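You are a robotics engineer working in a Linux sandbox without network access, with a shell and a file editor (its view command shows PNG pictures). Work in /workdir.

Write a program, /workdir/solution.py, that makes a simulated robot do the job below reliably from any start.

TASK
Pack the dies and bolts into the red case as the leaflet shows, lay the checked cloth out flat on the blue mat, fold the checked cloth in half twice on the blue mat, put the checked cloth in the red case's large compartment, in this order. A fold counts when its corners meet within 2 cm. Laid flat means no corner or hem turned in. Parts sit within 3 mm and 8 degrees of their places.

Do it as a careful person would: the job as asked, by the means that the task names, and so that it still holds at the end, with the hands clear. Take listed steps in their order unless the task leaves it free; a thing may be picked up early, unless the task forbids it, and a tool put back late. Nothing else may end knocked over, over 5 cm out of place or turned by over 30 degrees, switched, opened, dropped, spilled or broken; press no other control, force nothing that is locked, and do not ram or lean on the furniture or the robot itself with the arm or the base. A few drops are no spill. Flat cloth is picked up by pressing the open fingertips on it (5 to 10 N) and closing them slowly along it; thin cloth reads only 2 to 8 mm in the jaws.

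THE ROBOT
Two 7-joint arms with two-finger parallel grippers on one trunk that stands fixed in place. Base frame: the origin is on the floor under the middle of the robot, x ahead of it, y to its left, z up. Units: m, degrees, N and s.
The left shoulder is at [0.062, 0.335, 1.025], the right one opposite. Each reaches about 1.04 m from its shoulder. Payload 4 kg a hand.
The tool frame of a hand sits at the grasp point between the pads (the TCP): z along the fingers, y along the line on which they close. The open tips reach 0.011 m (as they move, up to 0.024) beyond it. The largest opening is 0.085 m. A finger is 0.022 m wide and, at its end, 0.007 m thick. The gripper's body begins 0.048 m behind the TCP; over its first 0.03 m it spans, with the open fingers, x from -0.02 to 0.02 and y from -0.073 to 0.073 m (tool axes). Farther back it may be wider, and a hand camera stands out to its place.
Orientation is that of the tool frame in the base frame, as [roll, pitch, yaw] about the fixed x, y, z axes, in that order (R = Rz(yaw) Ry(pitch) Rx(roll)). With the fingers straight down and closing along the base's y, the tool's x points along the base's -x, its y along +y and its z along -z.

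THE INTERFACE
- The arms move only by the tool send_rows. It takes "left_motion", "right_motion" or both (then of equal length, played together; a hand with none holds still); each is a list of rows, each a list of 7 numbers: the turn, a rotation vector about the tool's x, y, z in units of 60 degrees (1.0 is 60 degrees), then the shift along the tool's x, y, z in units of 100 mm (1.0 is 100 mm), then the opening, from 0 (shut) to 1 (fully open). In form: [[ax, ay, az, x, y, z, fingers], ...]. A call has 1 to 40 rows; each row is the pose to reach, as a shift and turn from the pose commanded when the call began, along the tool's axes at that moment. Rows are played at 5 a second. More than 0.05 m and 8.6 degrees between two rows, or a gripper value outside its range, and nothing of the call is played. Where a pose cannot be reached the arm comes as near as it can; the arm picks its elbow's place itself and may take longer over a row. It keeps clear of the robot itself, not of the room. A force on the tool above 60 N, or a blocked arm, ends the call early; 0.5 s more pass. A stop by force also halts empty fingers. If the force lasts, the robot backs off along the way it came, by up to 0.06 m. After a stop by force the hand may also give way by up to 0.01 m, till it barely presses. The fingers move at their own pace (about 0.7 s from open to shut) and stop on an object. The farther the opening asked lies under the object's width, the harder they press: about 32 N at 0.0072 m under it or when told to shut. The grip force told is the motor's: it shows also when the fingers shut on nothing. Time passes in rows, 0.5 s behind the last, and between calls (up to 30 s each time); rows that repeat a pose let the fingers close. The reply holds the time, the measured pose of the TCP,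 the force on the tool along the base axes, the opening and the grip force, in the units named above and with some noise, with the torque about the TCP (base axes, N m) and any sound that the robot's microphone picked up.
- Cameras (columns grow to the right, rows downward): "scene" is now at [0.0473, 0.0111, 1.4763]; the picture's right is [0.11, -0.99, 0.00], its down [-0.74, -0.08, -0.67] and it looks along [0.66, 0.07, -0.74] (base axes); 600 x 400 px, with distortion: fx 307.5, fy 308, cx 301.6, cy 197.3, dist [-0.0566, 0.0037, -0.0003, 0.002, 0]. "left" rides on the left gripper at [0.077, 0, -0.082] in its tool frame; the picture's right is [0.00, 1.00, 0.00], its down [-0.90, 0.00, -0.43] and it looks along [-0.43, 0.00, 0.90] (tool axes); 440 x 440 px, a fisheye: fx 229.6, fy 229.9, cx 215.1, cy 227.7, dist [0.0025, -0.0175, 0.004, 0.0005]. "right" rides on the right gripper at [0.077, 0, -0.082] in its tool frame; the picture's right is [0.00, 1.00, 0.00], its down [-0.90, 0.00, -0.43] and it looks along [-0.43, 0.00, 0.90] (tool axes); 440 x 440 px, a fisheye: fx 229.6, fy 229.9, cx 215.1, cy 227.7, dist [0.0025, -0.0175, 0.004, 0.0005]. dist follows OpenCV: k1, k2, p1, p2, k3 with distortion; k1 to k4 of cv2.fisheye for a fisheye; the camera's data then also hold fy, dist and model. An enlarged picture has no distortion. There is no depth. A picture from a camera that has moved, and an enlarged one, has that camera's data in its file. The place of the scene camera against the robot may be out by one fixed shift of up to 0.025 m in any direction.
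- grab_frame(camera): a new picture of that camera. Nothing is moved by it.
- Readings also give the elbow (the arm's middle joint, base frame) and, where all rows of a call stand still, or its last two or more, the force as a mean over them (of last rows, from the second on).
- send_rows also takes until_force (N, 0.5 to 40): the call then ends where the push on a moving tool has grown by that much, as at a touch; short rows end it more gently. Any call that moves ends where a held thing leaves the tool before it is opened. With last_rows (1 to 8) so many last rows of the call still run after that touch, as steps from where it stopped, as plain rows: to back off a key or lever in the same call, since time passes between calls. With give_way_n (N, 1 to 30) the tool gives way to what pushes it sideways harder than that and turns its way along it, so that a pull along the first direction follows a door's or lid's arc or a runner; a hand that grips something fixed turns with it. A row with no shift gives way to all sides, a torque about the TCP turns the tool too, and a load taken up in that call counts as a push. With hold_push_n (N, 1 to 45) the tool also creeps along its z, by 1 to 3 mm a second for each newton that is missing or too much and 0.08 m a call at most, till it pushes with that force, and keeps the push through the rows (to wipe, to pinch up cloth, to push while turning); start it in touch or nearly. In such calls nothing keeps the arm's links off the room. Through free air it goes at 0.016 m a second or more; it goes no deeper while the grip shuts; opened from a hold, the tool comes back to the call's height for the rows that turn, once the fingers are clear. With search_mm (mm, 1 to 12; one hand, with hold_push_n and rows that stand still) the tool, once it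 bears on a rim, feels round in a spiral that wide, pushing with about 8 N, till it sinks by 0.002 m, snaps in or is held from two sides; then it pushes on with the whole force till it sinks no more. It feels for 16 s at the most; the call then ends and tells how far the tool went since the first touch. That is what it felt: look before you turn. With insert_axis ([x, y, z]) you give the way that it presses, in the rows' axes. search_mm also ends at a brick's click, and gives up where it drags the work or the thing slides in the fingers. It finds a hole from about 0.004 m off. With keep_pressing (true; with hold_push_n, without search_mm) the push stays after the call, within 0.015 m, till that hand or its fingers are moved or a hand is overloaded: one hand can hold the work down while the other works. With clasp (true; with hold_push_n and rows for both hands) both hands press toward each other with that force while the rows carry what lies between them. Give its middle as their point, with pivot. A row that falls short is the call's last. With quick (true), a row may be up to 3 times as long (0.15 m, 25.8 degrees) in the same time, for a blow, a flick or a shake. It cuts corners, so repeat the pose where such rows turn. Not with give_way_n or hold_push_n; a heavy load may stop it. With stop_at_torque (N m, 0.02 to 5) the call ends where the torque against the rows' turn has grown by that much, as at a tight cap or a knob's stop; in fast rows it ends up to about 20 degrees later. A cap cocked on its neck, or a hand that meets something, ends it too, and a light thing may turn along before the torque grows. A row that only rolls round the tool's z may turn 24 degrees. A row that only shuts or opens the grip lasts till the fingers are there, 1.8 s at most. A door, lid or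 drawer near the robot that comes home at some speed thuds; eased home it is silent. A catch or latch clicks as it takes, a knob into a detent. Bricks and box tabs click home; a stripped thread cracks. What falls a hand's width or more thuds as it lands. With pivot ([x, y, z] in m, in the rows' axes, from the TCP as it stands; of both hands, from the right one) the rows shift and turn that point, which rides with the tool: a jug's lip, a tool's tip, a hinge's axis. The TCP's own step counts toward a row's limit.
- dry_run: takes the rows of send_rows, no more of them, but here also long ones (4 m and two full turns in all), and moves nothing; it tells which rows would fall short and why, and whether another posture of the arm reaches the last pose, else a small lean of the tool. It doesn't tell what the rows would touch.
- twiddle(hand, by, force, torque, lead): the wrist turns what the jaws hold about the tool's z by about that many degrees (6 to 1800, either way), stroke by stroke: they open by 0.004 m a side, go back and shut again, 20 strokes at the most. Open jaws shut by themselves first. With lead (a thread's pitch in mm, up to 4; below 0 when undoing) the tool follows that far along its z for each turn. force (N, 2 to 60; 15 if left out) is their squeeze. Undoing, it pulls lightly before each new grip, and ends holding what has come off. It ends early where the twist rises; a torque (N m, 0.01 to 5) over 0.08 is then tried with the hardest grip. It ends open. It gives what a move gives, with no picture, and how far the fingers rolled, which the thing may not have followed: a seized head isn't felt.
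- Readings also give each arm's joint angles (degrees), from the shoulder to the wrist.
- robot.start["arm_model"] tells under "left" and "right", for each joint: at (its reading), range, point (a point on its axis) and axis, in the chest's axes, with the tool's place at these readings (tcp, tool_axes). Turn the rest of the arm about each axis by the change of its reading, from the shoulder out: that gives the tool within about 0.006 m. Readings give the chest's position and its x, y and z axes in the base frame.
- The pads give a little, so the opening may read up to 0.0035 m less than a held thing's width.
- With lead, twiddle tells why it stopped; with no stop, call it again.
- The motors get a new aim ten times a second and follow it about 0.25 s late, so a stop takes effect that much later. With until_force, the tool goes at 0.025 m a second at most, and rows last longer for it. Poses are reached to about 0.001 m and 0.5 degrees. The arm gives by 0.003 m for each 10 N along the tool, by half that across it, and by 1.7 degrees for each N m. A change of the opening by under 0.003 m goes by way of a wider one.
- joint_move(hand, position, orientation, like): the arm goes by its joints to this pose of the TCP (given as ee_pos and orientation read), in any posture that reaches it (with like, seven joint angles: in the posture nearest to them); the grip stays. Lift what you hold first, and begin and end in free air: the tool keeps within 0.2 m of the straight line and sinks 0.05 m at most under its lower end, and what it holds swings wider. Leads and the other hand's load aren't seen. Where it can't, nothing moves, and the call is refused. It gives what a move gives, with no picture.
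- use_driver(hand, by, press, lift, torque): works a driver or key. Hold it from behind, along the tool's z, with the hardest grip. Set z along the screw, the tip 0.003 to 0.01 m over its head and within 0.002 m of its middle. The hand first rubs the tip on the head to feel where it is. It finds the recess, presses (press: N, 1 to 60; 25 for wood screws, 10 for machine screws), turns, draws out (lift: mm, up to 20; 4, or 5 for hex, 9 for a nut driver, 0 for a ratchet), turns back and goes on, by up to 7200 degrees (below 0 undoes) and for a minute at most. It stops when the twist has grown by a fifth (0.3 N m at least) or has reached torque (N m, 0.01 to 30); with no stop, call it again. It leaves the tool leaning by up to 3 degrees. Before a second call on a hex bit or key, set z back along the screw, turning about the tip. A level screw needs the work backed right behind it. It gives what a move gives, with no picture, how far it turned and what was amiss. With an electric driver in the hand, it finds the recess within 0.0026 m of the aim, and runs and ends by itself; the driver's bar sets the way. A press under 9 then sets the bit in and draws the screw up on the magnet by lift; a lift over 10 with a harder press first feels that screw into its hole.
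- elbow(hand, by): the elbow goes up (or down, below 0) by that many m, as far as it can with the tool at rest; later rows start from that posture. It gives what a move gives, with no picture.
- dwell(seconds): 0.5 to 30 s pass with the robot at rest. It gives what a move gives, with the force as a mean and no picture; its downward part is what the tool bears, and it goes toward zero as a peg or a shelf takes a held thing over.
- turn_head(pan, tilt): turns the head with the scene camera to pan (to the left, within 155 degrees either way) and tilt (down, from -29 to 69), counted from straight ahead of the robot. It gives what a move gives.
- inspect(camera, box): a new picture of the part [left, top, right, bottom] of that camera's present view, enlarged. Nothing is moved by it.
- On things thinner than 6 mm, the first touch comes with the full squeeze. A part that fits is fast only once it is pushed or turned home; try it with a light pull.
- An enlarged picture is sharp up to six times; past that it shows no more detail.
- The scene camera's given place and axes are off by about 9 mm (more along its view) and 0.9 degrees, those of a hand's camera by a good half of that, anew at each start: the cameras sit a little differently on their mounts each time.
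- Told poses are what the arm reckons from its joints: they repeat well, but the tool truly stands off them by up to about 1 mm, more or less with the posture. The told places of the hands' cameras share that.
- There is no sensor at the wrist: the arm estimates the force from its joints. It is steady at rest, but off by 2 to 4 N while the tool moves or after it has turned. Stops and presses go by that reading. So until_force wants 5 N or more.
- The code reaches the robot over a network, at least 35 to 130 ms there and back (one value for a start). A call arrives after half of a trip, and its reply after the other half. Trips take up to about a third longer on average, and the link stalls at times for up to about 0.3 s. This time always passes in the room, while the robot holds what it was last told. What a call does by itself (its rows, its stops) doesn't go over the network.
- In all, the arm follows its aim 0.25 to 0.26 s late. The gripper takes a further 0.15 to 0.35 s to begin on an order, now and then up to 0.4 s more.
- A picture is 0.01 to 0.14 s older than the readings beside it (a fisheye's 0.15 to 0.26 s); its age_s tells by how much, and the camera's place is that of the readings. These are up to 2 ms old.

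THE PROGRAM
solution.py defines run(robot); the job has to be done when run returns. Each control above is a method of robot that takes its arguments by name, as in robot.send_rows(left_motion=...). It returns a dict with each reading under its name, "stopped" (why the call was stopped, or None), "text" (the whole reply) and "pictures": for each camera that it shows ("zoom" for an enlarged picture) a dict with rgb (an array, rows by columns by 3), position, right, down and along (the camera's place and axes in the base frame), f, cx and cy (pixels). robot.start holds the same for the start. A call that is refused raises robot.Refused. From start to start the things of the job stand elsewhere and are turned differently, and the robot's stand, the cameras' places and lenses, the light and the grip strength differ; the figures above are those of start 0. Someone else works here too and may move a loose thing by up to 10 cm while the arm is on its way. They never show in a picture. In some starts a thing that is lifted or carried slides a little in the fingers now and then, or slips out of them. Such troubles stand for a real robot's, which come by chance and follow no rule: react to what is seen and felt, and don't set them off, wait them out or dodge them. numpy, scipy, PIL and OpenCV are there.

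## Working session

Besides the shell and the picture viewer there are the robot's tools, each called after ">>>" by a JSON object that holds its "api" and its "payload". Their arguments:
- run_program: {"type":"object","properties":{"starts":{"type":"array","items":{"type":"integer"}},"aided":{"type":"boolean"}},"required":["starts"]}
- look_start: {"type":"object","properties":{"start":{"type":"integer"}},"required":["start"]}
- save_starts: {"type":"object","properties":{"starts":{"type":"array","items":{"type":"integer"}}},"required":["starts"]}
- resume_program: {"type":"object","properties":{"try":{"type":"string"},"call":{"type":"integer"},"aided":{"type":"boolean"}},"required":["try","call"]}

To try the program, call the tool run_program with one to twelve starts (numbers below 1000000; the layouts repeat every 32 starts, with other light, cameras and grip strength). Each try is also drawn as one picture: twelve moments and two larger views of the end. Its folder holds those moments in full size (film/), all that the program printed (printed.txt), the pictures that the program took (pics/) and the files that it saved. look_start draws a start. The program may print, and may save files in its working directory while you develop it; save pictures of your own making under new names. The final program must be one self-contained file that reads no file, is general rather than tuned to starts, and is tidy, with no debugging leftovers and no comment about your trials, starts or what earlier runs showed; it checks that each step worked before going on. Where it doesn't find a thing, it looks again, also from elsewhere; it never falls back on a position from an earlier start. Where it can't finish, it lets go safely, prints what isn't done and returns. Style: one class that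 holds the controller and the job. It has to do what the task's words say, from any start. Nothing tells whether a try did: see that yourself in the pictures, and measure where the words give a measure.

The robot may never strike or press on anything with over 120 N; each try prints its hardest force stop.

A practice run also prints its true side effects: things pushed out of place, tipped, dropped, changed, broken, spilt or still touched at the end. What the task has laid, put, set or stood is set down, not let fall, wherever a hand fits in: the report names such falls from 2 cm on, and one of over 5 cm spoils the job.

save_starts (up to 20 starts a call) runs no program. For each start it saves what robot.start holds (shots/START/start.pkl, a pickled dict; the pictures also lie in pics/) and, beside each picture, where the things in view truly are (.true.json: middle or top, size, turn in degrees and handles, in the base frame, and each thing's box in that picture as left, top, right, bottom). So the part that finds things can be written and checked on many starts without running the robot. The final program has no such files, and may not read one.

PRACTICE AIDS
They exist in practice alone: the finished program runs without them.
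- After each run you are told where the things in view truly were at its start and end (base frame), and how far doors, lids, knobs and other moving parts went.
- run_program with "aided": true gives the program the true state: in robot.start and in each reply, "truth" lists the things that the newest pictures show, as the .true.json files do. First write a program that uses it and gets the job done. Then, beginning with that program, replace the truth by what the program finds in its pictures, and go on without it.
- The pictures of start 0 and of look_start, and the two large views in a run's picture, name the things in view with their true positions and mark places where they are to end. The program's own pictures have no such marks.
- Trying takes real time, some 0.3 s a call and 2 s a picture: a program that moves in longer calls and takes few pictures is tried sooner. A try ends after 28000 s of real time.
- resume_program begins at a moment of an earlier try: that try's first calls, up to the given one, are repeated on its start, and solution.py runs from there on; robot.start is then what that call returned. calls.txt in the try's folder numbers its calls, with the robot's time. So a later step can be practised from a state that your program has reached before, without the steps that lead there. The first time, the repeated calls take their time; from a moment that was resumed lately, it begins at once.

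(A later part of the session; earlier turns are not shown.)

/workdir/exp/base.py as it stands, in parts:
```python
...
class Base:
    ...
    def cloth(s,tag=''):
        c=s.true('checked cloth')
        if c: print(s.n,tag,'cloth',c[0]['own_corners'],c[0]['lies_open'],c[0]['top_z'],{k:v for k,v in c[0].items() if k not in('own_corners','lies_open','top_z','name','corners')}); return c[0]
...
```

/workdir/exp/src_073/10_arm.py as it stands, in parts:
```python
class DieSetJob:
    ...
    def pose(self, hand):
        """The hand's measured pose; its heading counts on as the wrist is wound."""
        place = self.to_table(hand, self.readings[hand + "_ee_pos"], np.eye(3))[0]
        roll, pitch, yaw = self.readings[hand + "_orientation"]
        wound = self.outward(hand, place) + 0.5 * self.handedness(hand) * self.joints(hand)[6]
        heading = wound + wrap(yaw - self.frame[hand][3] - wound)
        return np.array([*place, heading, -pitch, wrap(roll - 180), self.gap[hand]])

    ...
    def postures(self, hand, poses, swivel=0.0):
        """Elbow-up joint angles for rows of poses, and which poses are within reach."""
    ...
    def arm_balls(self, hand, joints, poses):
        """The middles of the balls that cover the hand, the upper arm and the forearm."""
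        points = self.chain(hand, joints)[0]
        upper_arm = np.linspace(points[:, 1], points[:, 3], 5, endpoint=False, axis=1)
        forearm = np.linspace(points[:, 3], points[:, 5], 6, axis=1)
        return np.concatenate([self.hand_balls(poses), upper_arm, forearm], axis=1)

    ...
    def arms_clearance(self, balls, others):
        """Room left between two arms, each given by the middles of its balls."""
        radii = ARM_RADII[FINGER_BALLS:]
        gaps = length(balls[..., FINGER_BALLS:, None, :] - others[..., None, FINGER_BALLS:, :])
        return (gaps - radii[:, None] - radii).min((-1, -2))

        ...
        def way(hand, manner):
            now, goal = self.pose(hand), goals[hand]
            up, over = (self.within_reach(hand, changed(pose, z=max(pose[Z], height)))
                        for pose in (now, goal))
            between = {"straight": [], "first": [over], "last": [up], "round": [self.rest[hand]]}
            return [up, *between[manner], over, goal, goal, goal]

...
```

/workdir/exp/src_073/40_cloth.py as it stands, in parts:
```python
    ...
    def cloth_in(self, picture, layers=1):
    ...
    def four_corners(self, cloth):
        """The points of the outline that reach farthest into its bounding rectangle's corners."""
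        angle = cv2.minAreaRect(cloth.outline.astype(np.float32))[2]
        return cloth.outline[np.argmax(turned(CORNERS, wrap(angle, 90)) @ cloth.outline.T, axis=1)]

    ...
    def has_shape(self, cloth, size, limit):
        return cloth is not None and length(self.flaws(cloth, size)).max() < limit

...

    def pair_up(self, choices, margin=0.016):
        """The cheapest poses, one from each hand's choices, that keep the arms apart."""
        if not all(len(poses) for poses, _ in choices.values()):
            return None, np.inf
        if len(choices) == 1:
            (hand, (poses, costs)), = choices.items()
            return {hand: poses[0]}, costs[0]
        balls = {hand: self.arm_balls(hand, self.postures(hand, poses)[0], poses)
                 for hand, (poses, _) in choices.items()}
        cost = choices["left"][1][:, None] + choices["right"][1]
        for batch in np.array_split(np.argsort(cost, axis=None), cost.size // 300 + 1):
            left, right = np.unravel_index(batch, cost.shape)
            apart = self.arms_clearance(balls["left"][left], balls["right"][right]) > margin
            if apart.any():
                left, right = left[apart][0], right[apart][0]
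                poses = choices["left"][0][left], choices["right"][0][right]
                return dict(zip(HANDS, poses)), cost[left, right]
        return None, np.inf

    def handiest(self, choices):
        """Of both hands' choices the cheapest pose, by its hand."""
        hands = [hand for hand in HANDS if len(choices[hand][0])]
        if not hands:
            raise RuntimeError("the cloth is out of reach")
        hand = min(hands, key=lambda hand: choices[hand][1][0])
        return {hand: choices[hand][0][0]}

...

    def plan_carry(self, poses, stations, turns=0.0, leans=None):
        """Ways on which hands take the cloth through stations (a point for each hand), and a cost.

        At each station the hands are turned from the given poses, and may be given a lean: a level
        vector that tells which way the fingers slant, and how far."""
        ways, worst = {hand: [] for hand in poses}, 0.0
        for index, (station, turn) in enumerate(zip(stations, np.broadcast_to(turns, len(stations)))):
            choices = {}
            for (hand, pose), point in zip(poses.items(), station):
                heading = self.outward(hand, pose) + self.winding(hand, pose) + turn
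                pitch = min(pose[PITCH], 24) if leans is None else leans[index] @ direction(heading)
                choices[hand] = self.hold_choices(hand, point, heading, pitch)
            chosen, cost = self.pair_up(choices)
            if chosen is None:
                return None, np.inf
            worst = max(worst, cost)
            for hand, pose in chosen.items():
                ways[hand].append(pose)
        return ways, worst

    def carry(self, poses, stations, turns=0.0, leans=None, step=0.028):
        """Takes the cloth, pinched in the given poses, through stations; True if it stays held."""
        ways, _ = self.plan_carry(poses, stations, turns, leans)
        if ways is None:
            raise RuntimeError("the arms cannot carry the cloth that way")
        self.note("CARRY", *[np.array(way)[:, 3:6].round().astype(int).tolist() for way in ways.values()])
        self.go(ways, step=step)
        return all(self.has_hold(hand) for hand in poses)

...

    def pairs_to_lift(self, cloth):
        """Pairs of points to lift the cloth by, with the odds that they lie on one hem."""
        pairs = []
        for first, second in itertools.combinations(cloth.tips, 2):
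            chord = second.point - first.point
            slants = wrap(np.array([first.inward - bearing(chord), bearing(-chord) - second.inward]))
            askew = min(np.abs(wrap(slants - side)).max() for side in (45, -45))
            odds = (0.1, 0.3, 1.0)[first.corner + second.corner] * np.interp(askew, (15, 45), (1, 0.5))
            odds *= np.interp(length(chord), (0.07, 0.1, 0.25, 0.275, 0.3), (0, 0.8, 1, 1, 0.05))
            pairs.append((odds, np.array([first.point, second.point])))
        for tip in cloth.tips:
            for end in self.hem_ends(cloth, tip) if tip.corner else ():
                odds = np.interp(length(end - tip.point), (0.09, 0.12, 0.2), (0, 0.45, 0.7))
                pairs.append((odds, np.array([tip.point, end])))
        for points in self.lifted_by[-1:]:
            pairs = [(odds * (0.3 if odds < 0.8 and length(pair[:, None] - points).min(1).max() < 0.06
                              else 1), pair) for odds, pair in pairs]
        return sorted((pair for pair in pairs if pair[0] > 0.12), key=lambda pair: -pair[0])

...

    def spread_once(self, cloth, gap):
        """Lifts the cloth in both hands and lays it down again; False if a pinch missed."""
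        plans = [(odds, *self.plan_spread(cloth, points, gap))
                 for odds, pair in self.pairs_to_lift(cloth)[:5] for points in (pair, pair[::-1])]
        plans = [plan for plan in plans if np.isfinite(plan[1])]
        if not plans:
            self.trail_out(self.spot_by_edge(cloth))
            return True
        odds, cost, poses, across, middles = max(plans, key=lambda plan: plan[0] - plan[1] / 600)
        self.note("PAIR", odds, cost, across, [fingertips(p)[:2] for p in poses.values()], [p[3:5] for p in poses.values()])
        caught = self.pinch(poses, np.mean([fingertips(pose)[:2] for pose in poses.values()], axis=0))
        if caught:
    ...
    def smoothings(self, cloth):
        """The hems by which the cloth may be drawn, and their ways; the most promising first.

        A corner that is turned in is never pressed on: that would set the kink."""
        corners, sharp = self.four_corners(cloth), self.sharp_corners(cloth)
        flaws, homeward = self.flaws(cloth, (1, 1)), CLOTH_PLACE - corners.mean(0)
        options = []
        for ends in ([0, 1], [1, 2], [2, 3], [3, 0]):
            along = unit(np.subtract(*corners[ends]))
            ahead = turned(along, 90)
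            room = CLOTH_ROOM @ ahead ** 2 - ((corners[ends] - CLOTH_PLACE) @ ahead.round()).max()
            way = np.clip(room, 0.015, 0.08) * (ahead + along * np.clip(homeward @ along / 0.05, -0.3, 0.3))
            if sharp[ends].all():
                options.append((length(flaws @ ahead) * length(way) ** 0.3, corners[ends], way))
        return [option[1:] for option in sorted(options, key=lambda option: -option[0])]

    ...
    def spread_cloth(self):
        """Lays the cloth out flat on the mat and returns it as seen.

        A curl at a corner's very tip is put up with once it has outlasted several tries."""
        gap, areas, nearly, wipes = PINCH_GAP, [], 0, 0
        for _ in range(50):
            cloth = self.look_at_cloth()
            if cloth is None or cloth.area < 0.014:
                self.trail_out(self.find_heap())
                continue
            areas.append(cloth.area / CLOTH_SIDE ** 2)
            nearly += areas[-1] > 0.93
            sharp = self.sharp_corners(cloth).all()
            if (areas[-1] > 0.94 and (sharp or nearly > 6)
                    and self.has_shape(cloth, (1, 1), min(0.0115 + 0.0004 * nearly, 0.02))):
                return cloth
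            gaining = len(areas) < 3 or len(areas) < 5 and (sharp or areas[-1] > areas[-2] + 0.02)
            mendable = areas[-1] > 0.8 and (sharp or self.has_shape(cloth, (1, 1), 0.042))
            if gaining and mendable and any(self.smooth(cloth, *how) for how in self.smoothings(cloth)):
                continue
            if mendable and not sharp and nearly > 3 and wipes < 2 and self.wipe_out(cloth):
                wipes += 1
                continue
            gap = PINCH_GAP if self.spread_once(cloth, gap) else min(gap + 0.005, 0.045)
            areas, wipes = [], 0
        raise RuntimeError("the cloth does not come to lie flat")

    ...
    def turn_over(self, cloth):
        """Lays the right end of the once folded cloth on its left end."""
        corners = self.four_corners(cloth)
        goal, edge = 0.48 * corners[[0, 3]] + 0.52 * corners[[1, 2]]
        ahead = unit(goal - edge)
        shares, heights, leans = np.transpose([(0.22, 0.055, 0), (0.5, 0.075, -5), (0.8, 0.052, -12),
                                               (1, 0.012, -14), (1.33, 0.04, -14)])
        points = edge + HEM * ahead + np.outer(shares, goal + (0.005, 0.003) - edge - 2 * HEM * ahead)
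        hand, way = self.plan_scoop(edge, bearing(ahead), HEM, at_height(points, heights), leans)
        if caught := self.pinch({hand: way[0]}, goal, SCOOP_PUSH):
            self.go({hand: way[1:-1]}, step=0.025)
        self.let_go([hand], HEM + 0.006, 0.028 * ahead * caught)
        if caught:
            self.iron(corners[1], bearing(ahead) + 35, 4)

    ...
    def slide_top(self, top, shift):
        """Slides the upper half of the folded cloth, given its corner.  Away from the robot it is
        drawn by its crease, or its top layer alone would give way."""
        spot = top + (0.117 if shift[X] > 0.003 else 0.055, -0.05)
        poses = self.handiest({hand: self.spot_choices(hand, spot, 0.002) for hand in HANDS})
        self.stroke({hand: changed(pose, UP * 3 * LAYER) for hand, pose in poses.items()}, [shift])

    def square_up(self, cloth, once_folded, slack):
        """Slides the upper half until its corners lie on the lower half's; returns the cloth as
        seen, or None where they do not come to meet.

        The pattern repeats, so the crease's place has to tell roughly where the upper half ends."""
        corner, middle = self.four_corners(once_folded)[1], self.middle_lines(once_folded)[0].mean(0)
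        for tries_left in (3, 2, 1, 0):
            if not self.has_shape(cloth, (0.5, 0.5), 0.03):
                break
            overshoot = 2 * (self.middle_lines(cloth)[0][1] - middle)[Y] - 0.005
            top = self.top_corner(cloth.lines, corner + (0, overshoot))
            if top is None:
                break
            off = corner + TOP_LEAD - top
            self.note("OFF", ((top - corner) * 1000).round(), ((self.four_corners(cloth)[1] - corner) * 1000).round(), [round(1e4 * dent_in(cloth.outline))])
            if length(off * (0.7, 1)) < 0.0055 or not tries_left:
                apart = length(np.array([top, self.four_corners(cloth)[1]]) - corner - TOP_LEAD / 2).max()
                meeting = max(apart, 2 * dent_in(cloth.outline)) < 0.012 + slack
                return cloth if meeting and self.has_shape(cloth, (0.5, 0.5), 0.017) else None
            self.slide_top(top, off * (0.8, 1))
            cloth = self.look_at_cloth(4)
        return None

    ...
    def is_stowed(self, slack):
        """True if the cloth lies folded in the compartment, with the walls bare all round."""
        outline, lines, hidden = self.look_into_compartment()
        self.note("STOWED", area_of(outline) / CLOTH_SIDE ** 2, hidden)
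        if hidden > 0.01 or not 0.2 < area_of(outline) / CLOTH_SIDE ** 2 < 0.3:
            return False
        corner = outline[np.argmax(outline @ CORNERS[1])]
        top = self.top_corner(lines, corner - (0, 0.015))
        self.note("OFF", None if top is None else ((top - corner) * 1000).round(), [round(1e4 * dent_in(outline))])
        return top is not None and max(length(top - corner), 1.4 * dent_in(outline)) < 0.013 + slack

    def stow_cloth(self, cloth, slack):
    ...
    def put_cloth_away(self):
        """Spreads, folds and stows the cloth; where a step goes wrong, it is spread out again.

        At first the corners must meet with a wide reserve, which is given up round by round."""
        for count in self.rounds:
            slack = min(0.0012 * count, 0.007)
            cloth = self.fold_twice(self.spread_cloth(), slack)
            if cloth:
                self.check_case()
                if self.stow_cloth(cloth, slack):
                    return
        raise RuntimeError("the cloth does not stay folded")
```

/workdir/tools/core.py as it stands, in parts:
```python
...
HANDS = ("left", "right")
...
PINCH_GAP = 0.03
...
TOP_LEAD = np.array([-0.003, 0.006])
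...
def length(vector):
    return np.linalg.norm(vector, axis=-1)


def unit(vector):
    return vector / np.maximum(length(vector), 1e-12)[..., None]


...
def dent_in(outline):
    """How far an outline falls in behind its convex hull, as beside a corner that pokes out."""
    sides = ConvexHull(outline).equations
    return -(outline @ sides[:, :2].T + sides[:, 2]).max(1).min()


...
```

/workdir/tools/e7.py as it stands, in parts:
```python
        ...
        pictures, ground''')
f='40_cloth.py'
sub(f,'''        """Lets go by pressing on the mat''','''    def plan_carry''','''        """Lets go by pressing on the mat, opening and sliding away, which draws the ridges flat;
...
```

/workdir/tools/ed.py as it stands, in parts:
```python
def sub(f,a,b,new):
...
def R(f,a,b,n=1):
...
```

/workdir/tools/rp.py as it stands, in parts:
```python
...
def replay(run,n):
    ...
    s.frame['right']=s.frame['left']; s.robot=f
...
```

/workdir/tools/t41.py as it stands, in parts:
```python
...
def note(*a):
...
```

```bash
cd /workdir/tools; grep -E "\] (PAIR|CLOTH)" ../runs/073_start518/log.txt | tail -28 | sed 's/\[\[9.*//; s/array//g' | cut -c1-120 | awk '/CLOTH/{printf "%s:%s ",$1,$5;next}{print}'; grep -B3 TROUBLE ../runs/073_start518/log.txt | cut -c1-300; grep -h "TIGHT" ../runs/073_*/log.txt | awk '$5<0.002 || $6<1' | cut -c1-50 | awk '{printf "%s %.3f %s; ",$1,$5,$6}'; L=$(grep "\] CLOTH" ../runs/073_start518/log.txt | tail -21 | awk '{print substr($1,2)}' | sed -n '1,4p;6,7p;9,10p;12,13p;15,16p' | paste -sd,); python3 v.py 6 280 073_518:$L; sed -n 45,500p ../src/10_arm.py
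```

```text
[504:0.0208 [504 1149s 3082r] PAIR 0.6031575130256368 202.99604794670256 90 [([-0.0941,  0.0445]), ([-0.0036, -0.007 ])] [([259.5176
[541:0.0567 [547:0.0629 [553:0.0655 [559:0.0654 [559 1266s 3337r] PAIR 0.7 166.41367016545496 90 [([0.1566, 0.0906]), ([ 0.157, -0.104])] [([ 0.1168, 24.    ]), ([ 0.11
[569:0.061 [575:0.0623 [581:0.0622 [581 1328s 3517r] PAIR 1.0 154.2081553437044 90 [([0.1406, 0.1009]), ([ 0.1269, -0.112 ])] [([-3.4901, 24.    ]), ([-3.4
[591:0.062 [597:0.0622 [603:0.0619 [603 1387s 3671r] PAIR 1.0 165.55574836267954 90 [([0.1466, 0.1059]), ([ 0.1544, -0.107 ])] [([ 2.242, 24.   ]), ([ 2.24
[613:0.0621 [619:0.0621 [625:0.0623 [625 1448s 3847r] PAIR 1.0 164.66797313205782 90 [([0.1486, 0.1069]), ([ 0.1389, -0.1056])] [([-2.5847, 24.    ]), ([-2.
[635:0.0623 [641:0.0606 [647:0.0604 [647 1512s 4033r] PAIR 1.0 166.81576960307837 90 [([0.1566, 0.1196]), ([ 0.1486, -0.096 ])] [([-1.345, 24.   ]), ([-1.34
[657:0.0597 [657 1547s 4156r] PAIR 0.7 133.52527684590376 90 [([0.1146, 0.0989]), ([ 0.107, -0.101])] [([-4.0452, 18.    ]), ([-4.04
[667:0.0604 [673:0.0607 [673 1598s 4320r] PAIR 0.7 145.17377438523522 90 [([0.1276, 0.0969]), ([ 0.13 , -0.106])] [([-0.9207, 18.    ]), ([-0.92
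[479 1074s 2813r] TIGHT -0.036 0
[480 1076s 2823r]   send_rows {'left_motion': 3, 'right_motion': 3} l[-0.1049 -0.0159  0.1152 55.1441 42.2    -3.3     0.    ] F[-1.3, 0.5, 1.3] w0.0017 g42.6 e[-0.48 -0.06  0.5 ] j[66, 59, 37, 72, 13, 59, -105] r[-0.0213 -0.0425  0.1165 55.649  19.2     3.6     0.    ] F[0.1, 0.4, 1.0] w0.0017 g42.
[480 1076s 2823r] TIGHT -0.036 0
[480 1076s 2823r] TROUBLE there is no room for the arms
[157 0.000 1; [317 0.000 1; [416 -0.003 1; [558 -0.005 1; [204 0.000 1; [205 0.000 1; [206 0.000 1; [207 0.000 1; [208 0.000 1; [209 0.000 1; [210 0.000 1; [328 -0.003 1; [81 -0.003 1; [99 -0.005 1; [286 -0.005 1; [262 -0.004 1; [324 -0.005 1; [479 -0.043 0; [479 -0.036 0; [479 -0.036 0; [480 -0.036 0; [482 -0.049 0; [482 -0.049 0; [482 -0.049 0; [482 -0.012 1; [188 0.001 1; [275 0.000 1; [396 -0.034 1; [397 -0.032 1; [398 -0.033 1; [399 -0.032 1; [400 -0.032 1; [401 -0.030 1; [404 -0.004 1; [470 -0.053 1; [475 -0.050 1; [477 -0.048 1; [563 -0.003 1; [307 -0.004 1; [418 0.000 1; [565 -0.005 1; [274 -0.003 1; [378 0.000 1; [450 -0.003 1; [572 -0.031 1; [573 -0.031 1; [574 -0.031 1; [575 -0.031 1; [576 -0.029 1; [577 -0.029 1; [630 -0.006 1; [279 -0.003 1; [427 -0.003 1; [262 0.000 1; [310 -0.002 1; [357 -0.003 1; [409 -0.007 1; [410 -0.007 1; [411 -0.006 1; [412 -0.006 1; [413 -0.003 1; [414 -0.002 1; [520 -0.003 1; [265 0.000 1; [394 -0.003 1; [451 -0.003 1;         """A base-frame point and axes, as told for an arm or camera, in the table frame."""
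        turn = Rotation.from_euler("z", -self.frame[name][3], degrees=True).as_matrix()
        return turn @ (np.asarray(point) - self.frame[name][:3]), turn @ axes

    def joints(self, hand):
        return np.array(self.readings[hand + "_joint angles"], float)

    def is_flipped(self, hand):
        """Whether a joint has bent the wrong way, or the elbow has locked straight."""
        return (self.joints(hand)[1::2] < (0, 8, 0)).any()

    def width(self, hand):
        return self.readings[hand + "_gripper_width"]

    def shoulder(self, hand):
        point = np.add(self.readings["chest position"], self.arm_model[hand]["point"][1])
        return self.to_table(hand, point, np.eye(3))[0]

    def outward(self, hand, points):
        """The heading from the hand's shoulder to points."""
        return bearing(np.asarray(points)[..., :2] - self.shoulder(hand)[:2])

    def winding(self, hand, poses):
        """How far the hand is turned from facing outward, in a pose or rows of poses."""
        return wrap(poses[..., HEADING] - self.outward(hand, poses))

    def handedness(self, hand):
        """+1 where the arm's first and last joints count to the left, else -1."""
        return np.sign(self.arm_model[hand]["axis"][0][2])

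    def pose(self, hand):
        """The hand's measured pose; its heading counts on as the wrist is wound."""
        place = self.to_table(hand, self.readings[hand + "_ee_pos"], np.eye(3))[0]
        roll, pitch, yaw = self.readings[hand + "_orientation"]
        wound = self.outward(hand, place) + 0.5 * self.handedness(hand) * self.joints(hand)[6]
        heading = wound + wrap(yaw - self.frame[hand][3] - wound)
        return np.array([*place, heading, -pitch, wrap(roll - 180), self.gap[hand]])

    def nearest_hand(self, point):
        return min(HANDS, key=lambda hand: length(self.shoulder(hand)[:2] - point[:2]))

    def other(self, hand):
        return HANDS[1 - HANDS.index(hand)]

    # ------------------------------------------------------------------ the arms' model

    def chain(self, hand, joints):
        """For rows of joint angles: the joints' points and axes, the TCP and the tool's axes."""
        model = self.arm_model[hand]
        shift, turn = self.to_table(hand, self.readings["chest position"], np.eye(3))
        turn = np.tile(turn, (len(joints), 1, 1))
        points, axes = [], []
        for point, axis, angles in zip(np.array(model["point"]), unit(np.array(model["axis"])),
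                                       np.radians(joints - model["at"]).T):
            points.append(turn @ point + shift)
            axes.append(turn @ axis)
            turn = turn @ Rotation.from_rotvec(angles[:, None] * axis).as_matrix()
            shift = points[-1] - turn @ point
        return (np.stack(points, 1), np.stack(axes, 1), turn @ model["tcp"] + shift,
                turn @ np.transpose(model["tool_axes"]))

    def follow(self, hand, joints, poses, rounds, swivels=True):
        """Joint angles that reach the poses by the least change, as the arm itself picks them.

        Also tells which of them get there, with some play left in every joint."""
        goal_axes = tool_axes(poses)
        for _ in range(rounds):
            points, axes, tcp, tool = self.chain(hand, joints)
            twist = Rotation.from_matrix(goal_axes @ tool.transpose(0, 2, 1)).as_rotvec()
            error = np.concatenate([poses[..., :3] - tcp, 0.3 * twist], axis=1)
            effect = np.concatenate([np.cross(axes, tcp[:, None] - points), 0.3 * axes], axis=2)
            effect[:, 2] *= swivels
            square = effect.transpose(0, 2, 1) @ effect + 2e-5 * np.eye(6)
            step = np.degrees(effect @ np.linalg.solve(square, error[..., None]))[..., 0]
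            joints = joints + step / np.maximum(1, np.abs(step).max(1, keepdims=True) / 20)
        low, high = np.transpose(self.arm_model[hand]["range"])
        play = np.minimum(joints - low, high - joints).min(1)
        return joints, (length(error) < 0.002) & (play > 6) & (joints[:, 3] > 15)

    def postures(self, hand, poses, swivel=0.0):
        """Elbow-up joint angles for rows of poses, and which poses are within reach."""
        out = self.outward(hand, poses[:, :3] - 0.3 * tool_axes(poses)[:, :, 2])
        sign = self.handedness(hand)
        seeds = np.stack(np.broadcast_arrays(
            sign * (out + self.frame[hand][3]) + 0.6 * swivel, 35.0, swivel, 80.0, -0.6 * swivel,
            60.0, sign * wrap(poses[:, HEADING] - out)), axis=1)
        return self.follow(hand, seeds, poses, 14, swivels=False)

    def wrists(self, hand, poses):
        """The steps from the shoulder to the wrist, for a pose or rows of poses."""
        return poses[..., :3] - WRIST_BACK * tool_axes(poses)[..., 2] - self.shoulder(hand)

    def within_reach(self, hand, poses):
        """A pose or rows of poses, shifted level where the arm cannot stretch or bend that far."""
        wrists = self.wrists(hand, poses)
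        lack = np.clip(length(wrists), *REACH) - length(wrists)
        return changed(poses, lack[..., None] * unit(at_height(wrists, 0)))

    def hand_balls(self, poses):
        """The middles of the balls that cover a hand, for rows of poses."""
        x, y, y_by_gap, z, z_by_reach, _ = HAND_BALLS.T
        gap = poses[:, GAP, None]
        local = np.stack(np.broadcast_arrays(x, y + y_by_gap * gap,
                                             z + z_by_reach * tip_reach(gap)), axis=-1)
        return poses[:, None, :3] + local @ tool_axes(poses).transpose(0, 2, 1)

    def arm_balls(self, hand, joints, poses):
        """The middles of the balls that cover the hand, the upper arm and the forearm."""
        points = self.chain(hand, joints)[0]
        upper_arm = np.linspace(points[:, 1], points[:, 3], 5, endpoint=False, axis=1)
        forearm = np.linspace(points[:, 3], points[:, 5], 6, axis=1)
        return np.concatenate([self.hand_balls(poses), upper_arm, forearm], axis=1)

    def room_clearance(self, balls):
        """Room left to walls at the table's ends, to the table, and to the leaflet's stand."""
        x, y, z = np.moveaxis(balls, -1, 0)
        sides = np.minimum(y - self.table_ends[0], self.table_ends[1] - y)
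        behind = MAT_HALF[0] + 0.04 + 0.45 * z - x
        return np.minimum((np.minimum(sides, behind) - ARM_RADII).min(-1),
                          (z - ARM_RADII + 0.012)[..., FINGER_BALLS:].min(-1))

    def arms_clearance(self, balls, others):
        """Room left between two arms, each given by the middles of its balls."""
        radii = ARM_RADII[FINGER_BALLS:]
        gaps = length(balls[..., FINGER_BALLS:, None, :] - others[..., None, FINGER_BALLS:, :])
        return (gaps - radii[:, None] - radii).min((-1, -2))

    def usable(self, hand, poses, margin=0.012):
        """Which of the poses the hand can take with a well-bent arm, clear of the room and of
        the other arm's resting place."""
        joints, reached = self.postures(hand, poses)
        balls = self.arm_balls(hand, joints, poses)
        apart = self.arms_clearance(balls, self.resting_arm[self.other(hand)]) > 0.02
        bent = (joints[:, 1::2] > (8, 30, 18)).all(1) & (joints[:, 5] < 104)
        unwound = (np.abs(joints[:, 4]) < 100) & (np.abs(joints[:, 6]) < 158)
        return reached & bent & unwound & apart & (self.room_clearance(balls) > margin)

    def sweep(self, hand, joints, path):
        """From each of several postures: the arm's balls along a path, the room left there, and a
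        forfeit where it falls short, its elbow drifts far, or a joint comes near to flipping."""
        swept, rooms, forfeits, first = [], [], [], joints
        for pose in path:
            poses = np.tile(pose, (len(joints), 1))
            joints, reached = self.follow(hand, joints, poses, 3)
            swept.append(self.arm_balls(hand, joints, poses))
            elbow = np.abs(swept[-1][:, ELBOW_BALL, Y, None] - self.table_ends).min(1) - ELBOW_ROOM
            rooms.append(np.minimum(self.room_clearance(swept[-1]), elbow).clip(None, AMPLE))
            straight = np.maximum(4 - joints[:, 1], 16 - joints[:, 5])
            drift = np.maximum(np.abs(joints[:, 2]) - 55, np.abs(joints - first)[:, 2] - 35)
            forfeits.append(0.05 * ~reached + 0.006 * (straight > 12)
                            + 4e-4 * np.maximum(straight, drift).clip(0, 30))
        return np.array(swept), np.array(rooms), np.max(forfeits, axis=0)

    def rehearse(self, ways):
        """Whether the arms get along their ways safely, how well, and the postures in which they
        best set out: an elbow drifts as its hand moves, so it may have to be swivelled beforehand."""
        paths, swivels = self.paths(ways, 0.045), np.arange(-45.0, 46, 15)
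        starts, swept, safe, merit = [], [], True, 0.0
        for hand, shape in zip(HANDS, ((-1, 1), (1, -1))):
            now, joints = self.pose(hand), self.joints(hand)
            postures, reached = self.postures(hand, np.tile(now, (len(swivels), 1)), swivels)
            starts.append(np.vstack([joints, postures[reached & (hand in ways) & ~self.is_flipped(hand)]]))
            balls, room, forfeit = self.sweep(hand, starts[-1], [now, *paths.get(hand, [])])
            swept.append(balls)
            effort = np.abs(starts[-1] - joints).max(1)
            safe = safe & (room.min(0) > min(room[0, 0], 0) - 0.011).reshape(shape)
            merit = merit + (room.min(0) - forfeit - 2e-5 * effort - 0.002 * (effort > 0)).reshape(shape)
        apart = self.arms_clearance(swept[0][:, :, None], swept[1][:, None]).clip(None, AMPLE)
        safe &= apart.min(0) > min(apart[0, 0, 0], 0) - 0.02
        merit += 2 * apart.min(0) - AMPLE
        best = np.unravel_index(np.argmax(safe + merit), merit.shape)
        postures = {hand: joints[index] for hand, joints, index in zip(HANDS, starts, best) if index}
        return safe[best], merit[best], postures

    # ------------------------------------------------------------------ moving

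    def unwound(self, hand, pose, before):
        """The pose with its heading counted the way that the wrist can get there."""
        pose = np.array(pose, float)
        small_turn = abs(wrap(pose[HEADING] - before[HEADING])) < 20
        middle = before[HEADING] if small_turn else self.outward(hand, pose)
        pose[HEADING] = middle + wrap(pose[HEADING] - middle)
        return pose

    def paths(self, ways, step):
        """Cuts each hand's way (a list of poses) into rows, the hands keeping in step."""
        paths = {hand: [self.pose(hand)] for hand in ways}
        for goals in zip(*ways.values()):
            goals = {hand: self.unwound(hand, goal, paths[hand][-1])
                     for hand, goal in zip(ways, goals)}
            moves = np.abs([goal - paths[hand][-1] for hand, goal in goals.items()])
            turns = np.hypot(moves[:, HEADING] + moves[:, ROLL], moves[:, PITCH])
            count = int(np.ceil(max(length(moves[:, :3]).max() / step, turns.max() / 8, 1) - 1e-6))
            for hand, goal in goals.items():
                rows = np.linspace(paths[hand][-1], goal, count + 1)[1:]
                paths[hand].extend(changed(rows, gap=goal[GAP]))
        return {hand: np.array(path[1:]) for hand, path in paths.items()}

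    def move(self, ways, step=0.045, **options):
        """Moves hands straight from pose to pose; returns why they stopped early, or None."""
        for _ in range(10):
            paths, motions = self.paths(ways, step), {}
            for hand, path in paths.items():
                now, rows = self.pose(hand), path[:40]
                axes = tool_axes(now)
                turns = Rotation.from_matrix(axes.T @ tool_axes(rows)).as_rotvec(degrees=True)
                motions[hand + "_motion"] = np.column_stack([
                    turns / 60, (rows[:, :3] - now[:3]) @ axes / 0.1,
                    np.clip(rows[:, GAP] / OPEN, 0, 1)]).tolist()
                self.gap[hand] = rows[-1, GAP]
            reply = self.call("send_rows", **motions, **options)
            emptied = re.search(r"row (\d+) \((\w+).*left the tool", reply["stopped"] or "")
            short = re.search(r"row (\d+):.*?short by ([\d.]+) m", reply["text"])
            # Whoever carries a thing checks the grip afterwards, and a corner cut on the way does
            # no harm: such moves are seen through.
            if emptied:
                self.lost_at = self.pose(emptied[2])[:2]
            elif reply["stopped"]:
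                return reply["stopped"]
            elif short and (float(short[2]) > 0.015 or int(short[1]) == len(path)):
                return short[0]
            done = int(emptied[1]) - 1 if emptied else int(short[1]) if short else 40
            if done >= len(path):
                return None
            ways = {hand: path[done:] for hand, path in paths.items()}
        return "the arm keeps falling short"

    def swing_to(self, hand, pose, joints):
        """Takes the arm to a pose by its joints, ending in the given posture."""
        frame = self.frame[hand]
        position = at_height(turned(pose[:2], frame[3]), pose[Z]) + frame[:3]
        orientation = wrap(np.array([180 + pose[ROLL], -pose[PITCH], pose[HEADING] + frame[3]]))
        self.call("joint_move", hand=hand, position=position.tolist(),
                  orientation=orientation.tolist(), like=joints.tolist())

    def swivel(self, hand, angle):
        """Swings the elbow round; near the table in small steps, which keep the hand in its place."""
        pose, now = self.pose(hand), self.joints(hand)[2]
        count = int(abs(angle - now) / (20 if pose[Z] < 0.12 or self.has_hold(hand) else 50)) + 1
        for step in np.linspace(now, angle, count + 1)[1:]:
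            with contextlib.suppress(self.robot.Refused):
                self.swing_to(hand, pose, self.postures(hand, pose[None], step)[0][0])

    def unflip(self, hand):
        """Rights an arm that has bent the wrong way: high up, drawn in, and by way of a straight wrist."""
        self.move({hand: [self.within_reach(hand, changed(self.pose(hand), z=0.2))]})
        out = self.outward(hand, np.zeros(2))
        station = np.array([*self.shoulder(hand)[:2] + 0.42 * direction(out), 0.25, out, 0, 0, OPEN])
        righted = self.postures(hand, station[None])[0][0]
        straight = np.append(righted[:4], self.joints(hand)[4:] * (1, 0.1, 1))
        _, _, tcp, axes = self.chain(hand, straight[None])
        self.swing_to(hand, poses_from(tcp, Rotation.from_matrix(axes), OPEN)[0], straight)
        self.swing_to(hand, station, righted)

    def go(self, *alternatives, step=0.045, wary=False):
        """Moves hands along the first of some alternative ways that leaves room, or else the best.

        What is not safe in one go is done by halves, and what is tight by short legs, with the
        elbows set anew in between."""
        rehearsed = []
        for ways in alternatives:
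            rehearsed.append((*self.rehearse(ways), ways))
            if rehearsed[-1][1] > 3 * AMPLE - 0.001:
                break
        safe, merit, postures, ways = max(rehearsed, key=lambda result: result[:2])
        if merit < AMPLE or not safe: self.note("TIGHT", round(merit, 3), int(safe))
        paths = self.paths(ways, step)
        count = max(map(len, paths.values()))
        if not safe and count < 6:
            raise RuntimeError("there is no room for the arms")
        wary = wary or merit < AMPLE or bool(postures)
        cut = count // 2 if not safe else 4 if wary and count > 6 else count
        leg = {hand: path[:cut] for hand, path in paths.items()}
        if safe:
            for hand, joints in postures.items():
                self.swivel(hand, joints[2])
            if stopped := self.move(leg, step):
                raise RuntimeError(f"an arm is held up ({stopped})")
        else:
            self.go(leg, step=step, wary=True)
        if cut < count:
            self.go({hand: path[cut:] for hand, path in paths.items()}, step=step, wary=wary)

    def travel(self, goals, height=0.11):
        """Takes hands to their goals above the things on the table: together, in turn, or by way
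        of their resting places."""
        def way(hand, manner):
            now, goal = self.pose(hand), goals[hand]
            up, over = (self.within_reach(hand, changed(pose, z=max(pose[Z], height)))
                        for pose in (now, goal))
            between = {"straight": [], "first": [over], "last": [up], "round": [self.rest[hand]]}
            return [up, *between[manner], over, goal, goal, goal]

        for hand in filter(self.is_flipped, goals):
            self.unflip(hand)
        manners = [("straight",) * 2, ("first", "last"), ("last", "first"), ("round",) * 2]
        self.go(*({hand: way(hand, manner) for hand, manner in zip(goals, both)}
                  for both in manners[:len(goals) ** 2]))
```

View /workdir/view/a.png

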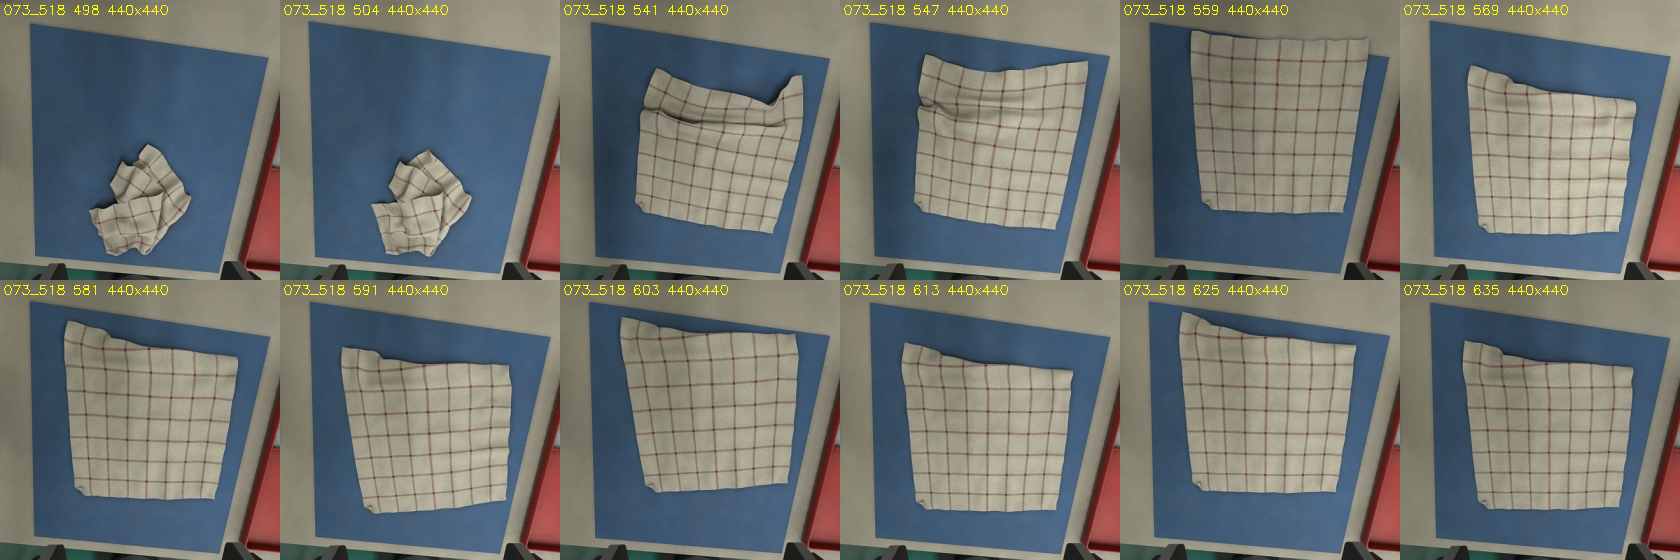

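```bash
cd /workdir/tools && python3 - <<'E'
from ed import *
f='40_cloth.py'
R('10_arm.py',"safe &= apart.min(0) > min(apart[0, 0, 0], 0) - 0.02","safe &= apart.min(0) > min(apart[0, 0, 0], -0.01) - 0.008")
sub(f,"    def pair_up(","    def handiest(",'''    def pair_up(self, choices, margin=0.016, before=None):
        """The cheapest poses, one from each hand's choices, that keep the arms apart, also on
        their way from the poses before."""
        def balls_at(hand, poses):
            return self.arm_balls(hand, self.postures(hand, poses)[0], poses)

        if not all(len(poses) for poses, _ in choices.values()):
            return None, np.inf
        if len(choices) == 1:
            (hand, (poses, costs)), = choices.items()
            return {hand: poses[0]}, costs[0]
        ends = [balls_at(hand, choices[hand][0]) for hand in HANDS]
        starts = [balls_at(hand, before[hand][None]) for hand in HANDS] if before else ends
        swept = [np.linspace(end, start, 4 if before else 1, endpoint=False)
                 for end, start in zip(ends, starts)]
        cost = choices["left"][1][:, None] + choices["right"][1]
        for batch in np.array_split(np.argsort(cost, axis=None), cost.size // 300 + 1):
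            left, right = np.unravel_index(batch, cost.shape)
            room = self.arms_clearance(swept[0][:, left], swept[1][:, right])
            apart = (room[0] > margin) & (room.min(0) > 0)
            if apart.any():
                left, right = left[apart][0], right[apart][0]
                poses = choices["left"][0][left], choices["right"][0][right]
                return dict(zip(HANDS, poses)), cost[left, right]
        return None, np.inf

''')
R(f,"    def plan_carry(self, poses, stations, turns=0.0, leans=None):","    def plan_carry(self, poses, stations, turns, leans=None, latest=None):")
R(f,'''            chosen, cost = self.pair_up(choices)
            if chosen is None:''','''            latest, cost = self.pair_up(choices, before=latest)
            if latest is None:''')
R(f,"for hand, pose in chosen.items():","for hand, pose in latest.items():")
R(f,"    def carry(self, poses, stations, turns=0.0,","    def carry(self, poses, stations, turns,")
R(f,"ways, _ = self.plan_carry(poses, stations, turns, leans)","ways, _ = self.plan_carry(poses, stations, turns, leans, {hand: self.pose(hand) for hand in poses})")
# stalls
R(f,'''    def pairs_to_lift(self, cloth):
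        """Pairs of points to lift the cloth by, with the odds that they lie on one hem."""''','''    def pairs_to_lift(self, cloth, stalled):
        """Pairs of points to lift the cloth by, with the odds that they lie on one hem.

        The points that it was last lifted by are in doubt, and more so if that led nowhere."""''')
R(f,'''            pairs = [(odds * (0.3 if odds < 0.8 and length(pair[:, None] - points).min(1).max() < 0.06
                              else 1), pair) for odds, pair in pairs]
''','''            for index, (odds, pair) in enumerate(pairs):
                if length(pair[:, None] - points).min(1).max() < (0.09 if stalled else 0.06):
                    pairs[index] = odds * (0.1 if stalled else 0.3 if odds < 0.8 else 1), pair
''')
R(f,"def spread_once(self, cloth, gap):","def spread_once(self, cloth, gap, stalled):")
R(f,"for odds, pair in self.pairs_to_lift(cloth)[:5] for points in (pair, pair[::-1])]","for odds, pair in self.pairs_to_lift(cloth, stalled)[:5] for points in (pair, pair[::-1])]")
R(f,"gap, areas, nearly, wipes = PINCH_GAP, [], 0, 0","gap, areas, lifted_at, nearly, wipes = PINCH_GAP, [], [], 0, 0")
R(f,"            gap = PINCH_GAP if self.spread_once(cloth, gap) else","""            lifted_at.append(areas[-1])
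            stalled = len(lifted_at) > 2 and np.diff(lifted_at[-3:]).max() < 0.03
            gap = PINCH_GAP if self.spread_once(cloth, gap, stalled) else""")
R(f,"            if sharp[ends].all():","            if sharp[ends].all() and room > -0.01:")
R(f,"goal + (0.005, 0.003) - edge","goal + (0.005, 0) - edge")
# squaring up
R(f,'''        drawn by its crease, or its top layer alone would give way."""
        spot = top + (0.117 if shift[X] > 0.003 else 0.055, -0.05)
''','''        drawn by its crease, or its top layer alone would give way; elsewhere it springs back a little."""
        if shift[X] > 0.003:
            spot = top + (0.117, -0.05)
        else:
            spot, shift = top + (0.055, -0.05), shift + 0.004 * unit(shift)
''')
sub(f,"            off = corner + TOP_LEAD - top","            self.slide_top(top, off",'''            leads = np.array([top, self.four_corners(cloth)[1]]) - corner
            off = TOP_LEAD - (leads.mean(0) if leads[1, Y] > 0.01 else leads[0])
            self.note("OFF", ((top - corner) * 1000).round(), ((self.four_corners(cloth)[1] - corner) * 1000).round(), [round(1e4 * dent_in(cloth.outline))])
            if length(off * (0.7, 1)) < 0.0055 or not tries_left:
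                apart = max(length(leads - TOP_LEAD / 2).max(), 1.7 * dent_in(cloth.outline))
                return cloth if apart < 0.013 + slack and self.has_shape(cloth, (0.5, 0.5), 0.017) else None
''')
R(f,'''        return top is not None and max(length(top - corner), 1.4 * dent_in(outline)) < 0.013 + slack
''','''        dent = dent_in(outline[outline[:, Y] > corner[Y] - 0.06])
        return top is not None and max(length(top - corner), dent) < 0.015 + slack
''')
R(f,"slack = min(0.0012 * count, 0.007)","slack = min(0.001 * count, 0.005)")
E
cd ..; python3 tools/build.py; cd tools; cat > t71.py <<'E'
from rp import *
import time
for a in sys.argv[1:]:
    r,n=a.split(':')
    n=max(int(l.split()[0][1:]) for l in open(f'/workdir/runs/073_start{r}/log.txt') if '] CLOTH' in l and int(l.split()[0][1:])<int(n))
    s,p,f=replay('073_'+r,n); out=[]; s.note=lambda *a:out.append(a[0]+(str(a[1]) if a[0]=='TIGHT' else str(np.round(a[1:4],2)) if a[0]=='PAIR' else ''))
    t=time.time()
    try: s.spread_once(s.cloth_in(p),.03,n>600)
    except RuntimeError as e: out.append(str(e))
    print(a,*out,round(f.worst,3),round(f.worst2,3),'cpu%.0f'%(time.time()-t),flush=True)
E
(timeout 70 python3 t71.py 519:470 519:396 518:604 2>&1 | tail -5) & (timeout 70 python3 t71.py 518:479 521:572 518:510 2>&1 | tail -5); wait
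```

```text
519:470 PAIR[  0.56 111.23  90.  ] CARRY SPAN CARRY UNDO 0.049 0.016 cpu2
519:396 PAIR[  1.   314.05  90.  ] CARRY SPAN CARRY TIGHT-0.003 UNDO 0.042 0.014 cpu3
518:604 PAIR[  1.   166.49  90.  ] CARRY SPAN CARRY UNDO 0.049 0.05 cpu2
518:479 PAIR[  0.77 185.27  90.  ] CARRY SPAN CARRY UNDO 0.033 0.007 cpu3
521:572 PAIR[  0.98 133.3   90.  ] CARRY SPAN CARRY UNDO 0.031 0.041 cpu3
518:510 PAIR[  0.6  185.66  90.  ] CARRY TIGHT-0.044 TIGHT-0.043 TIGHT-0.042 TIGHT-0.041 TIGHT-0.041 SPAN CARRY UNDO 0.025 0.009 cpu3
```

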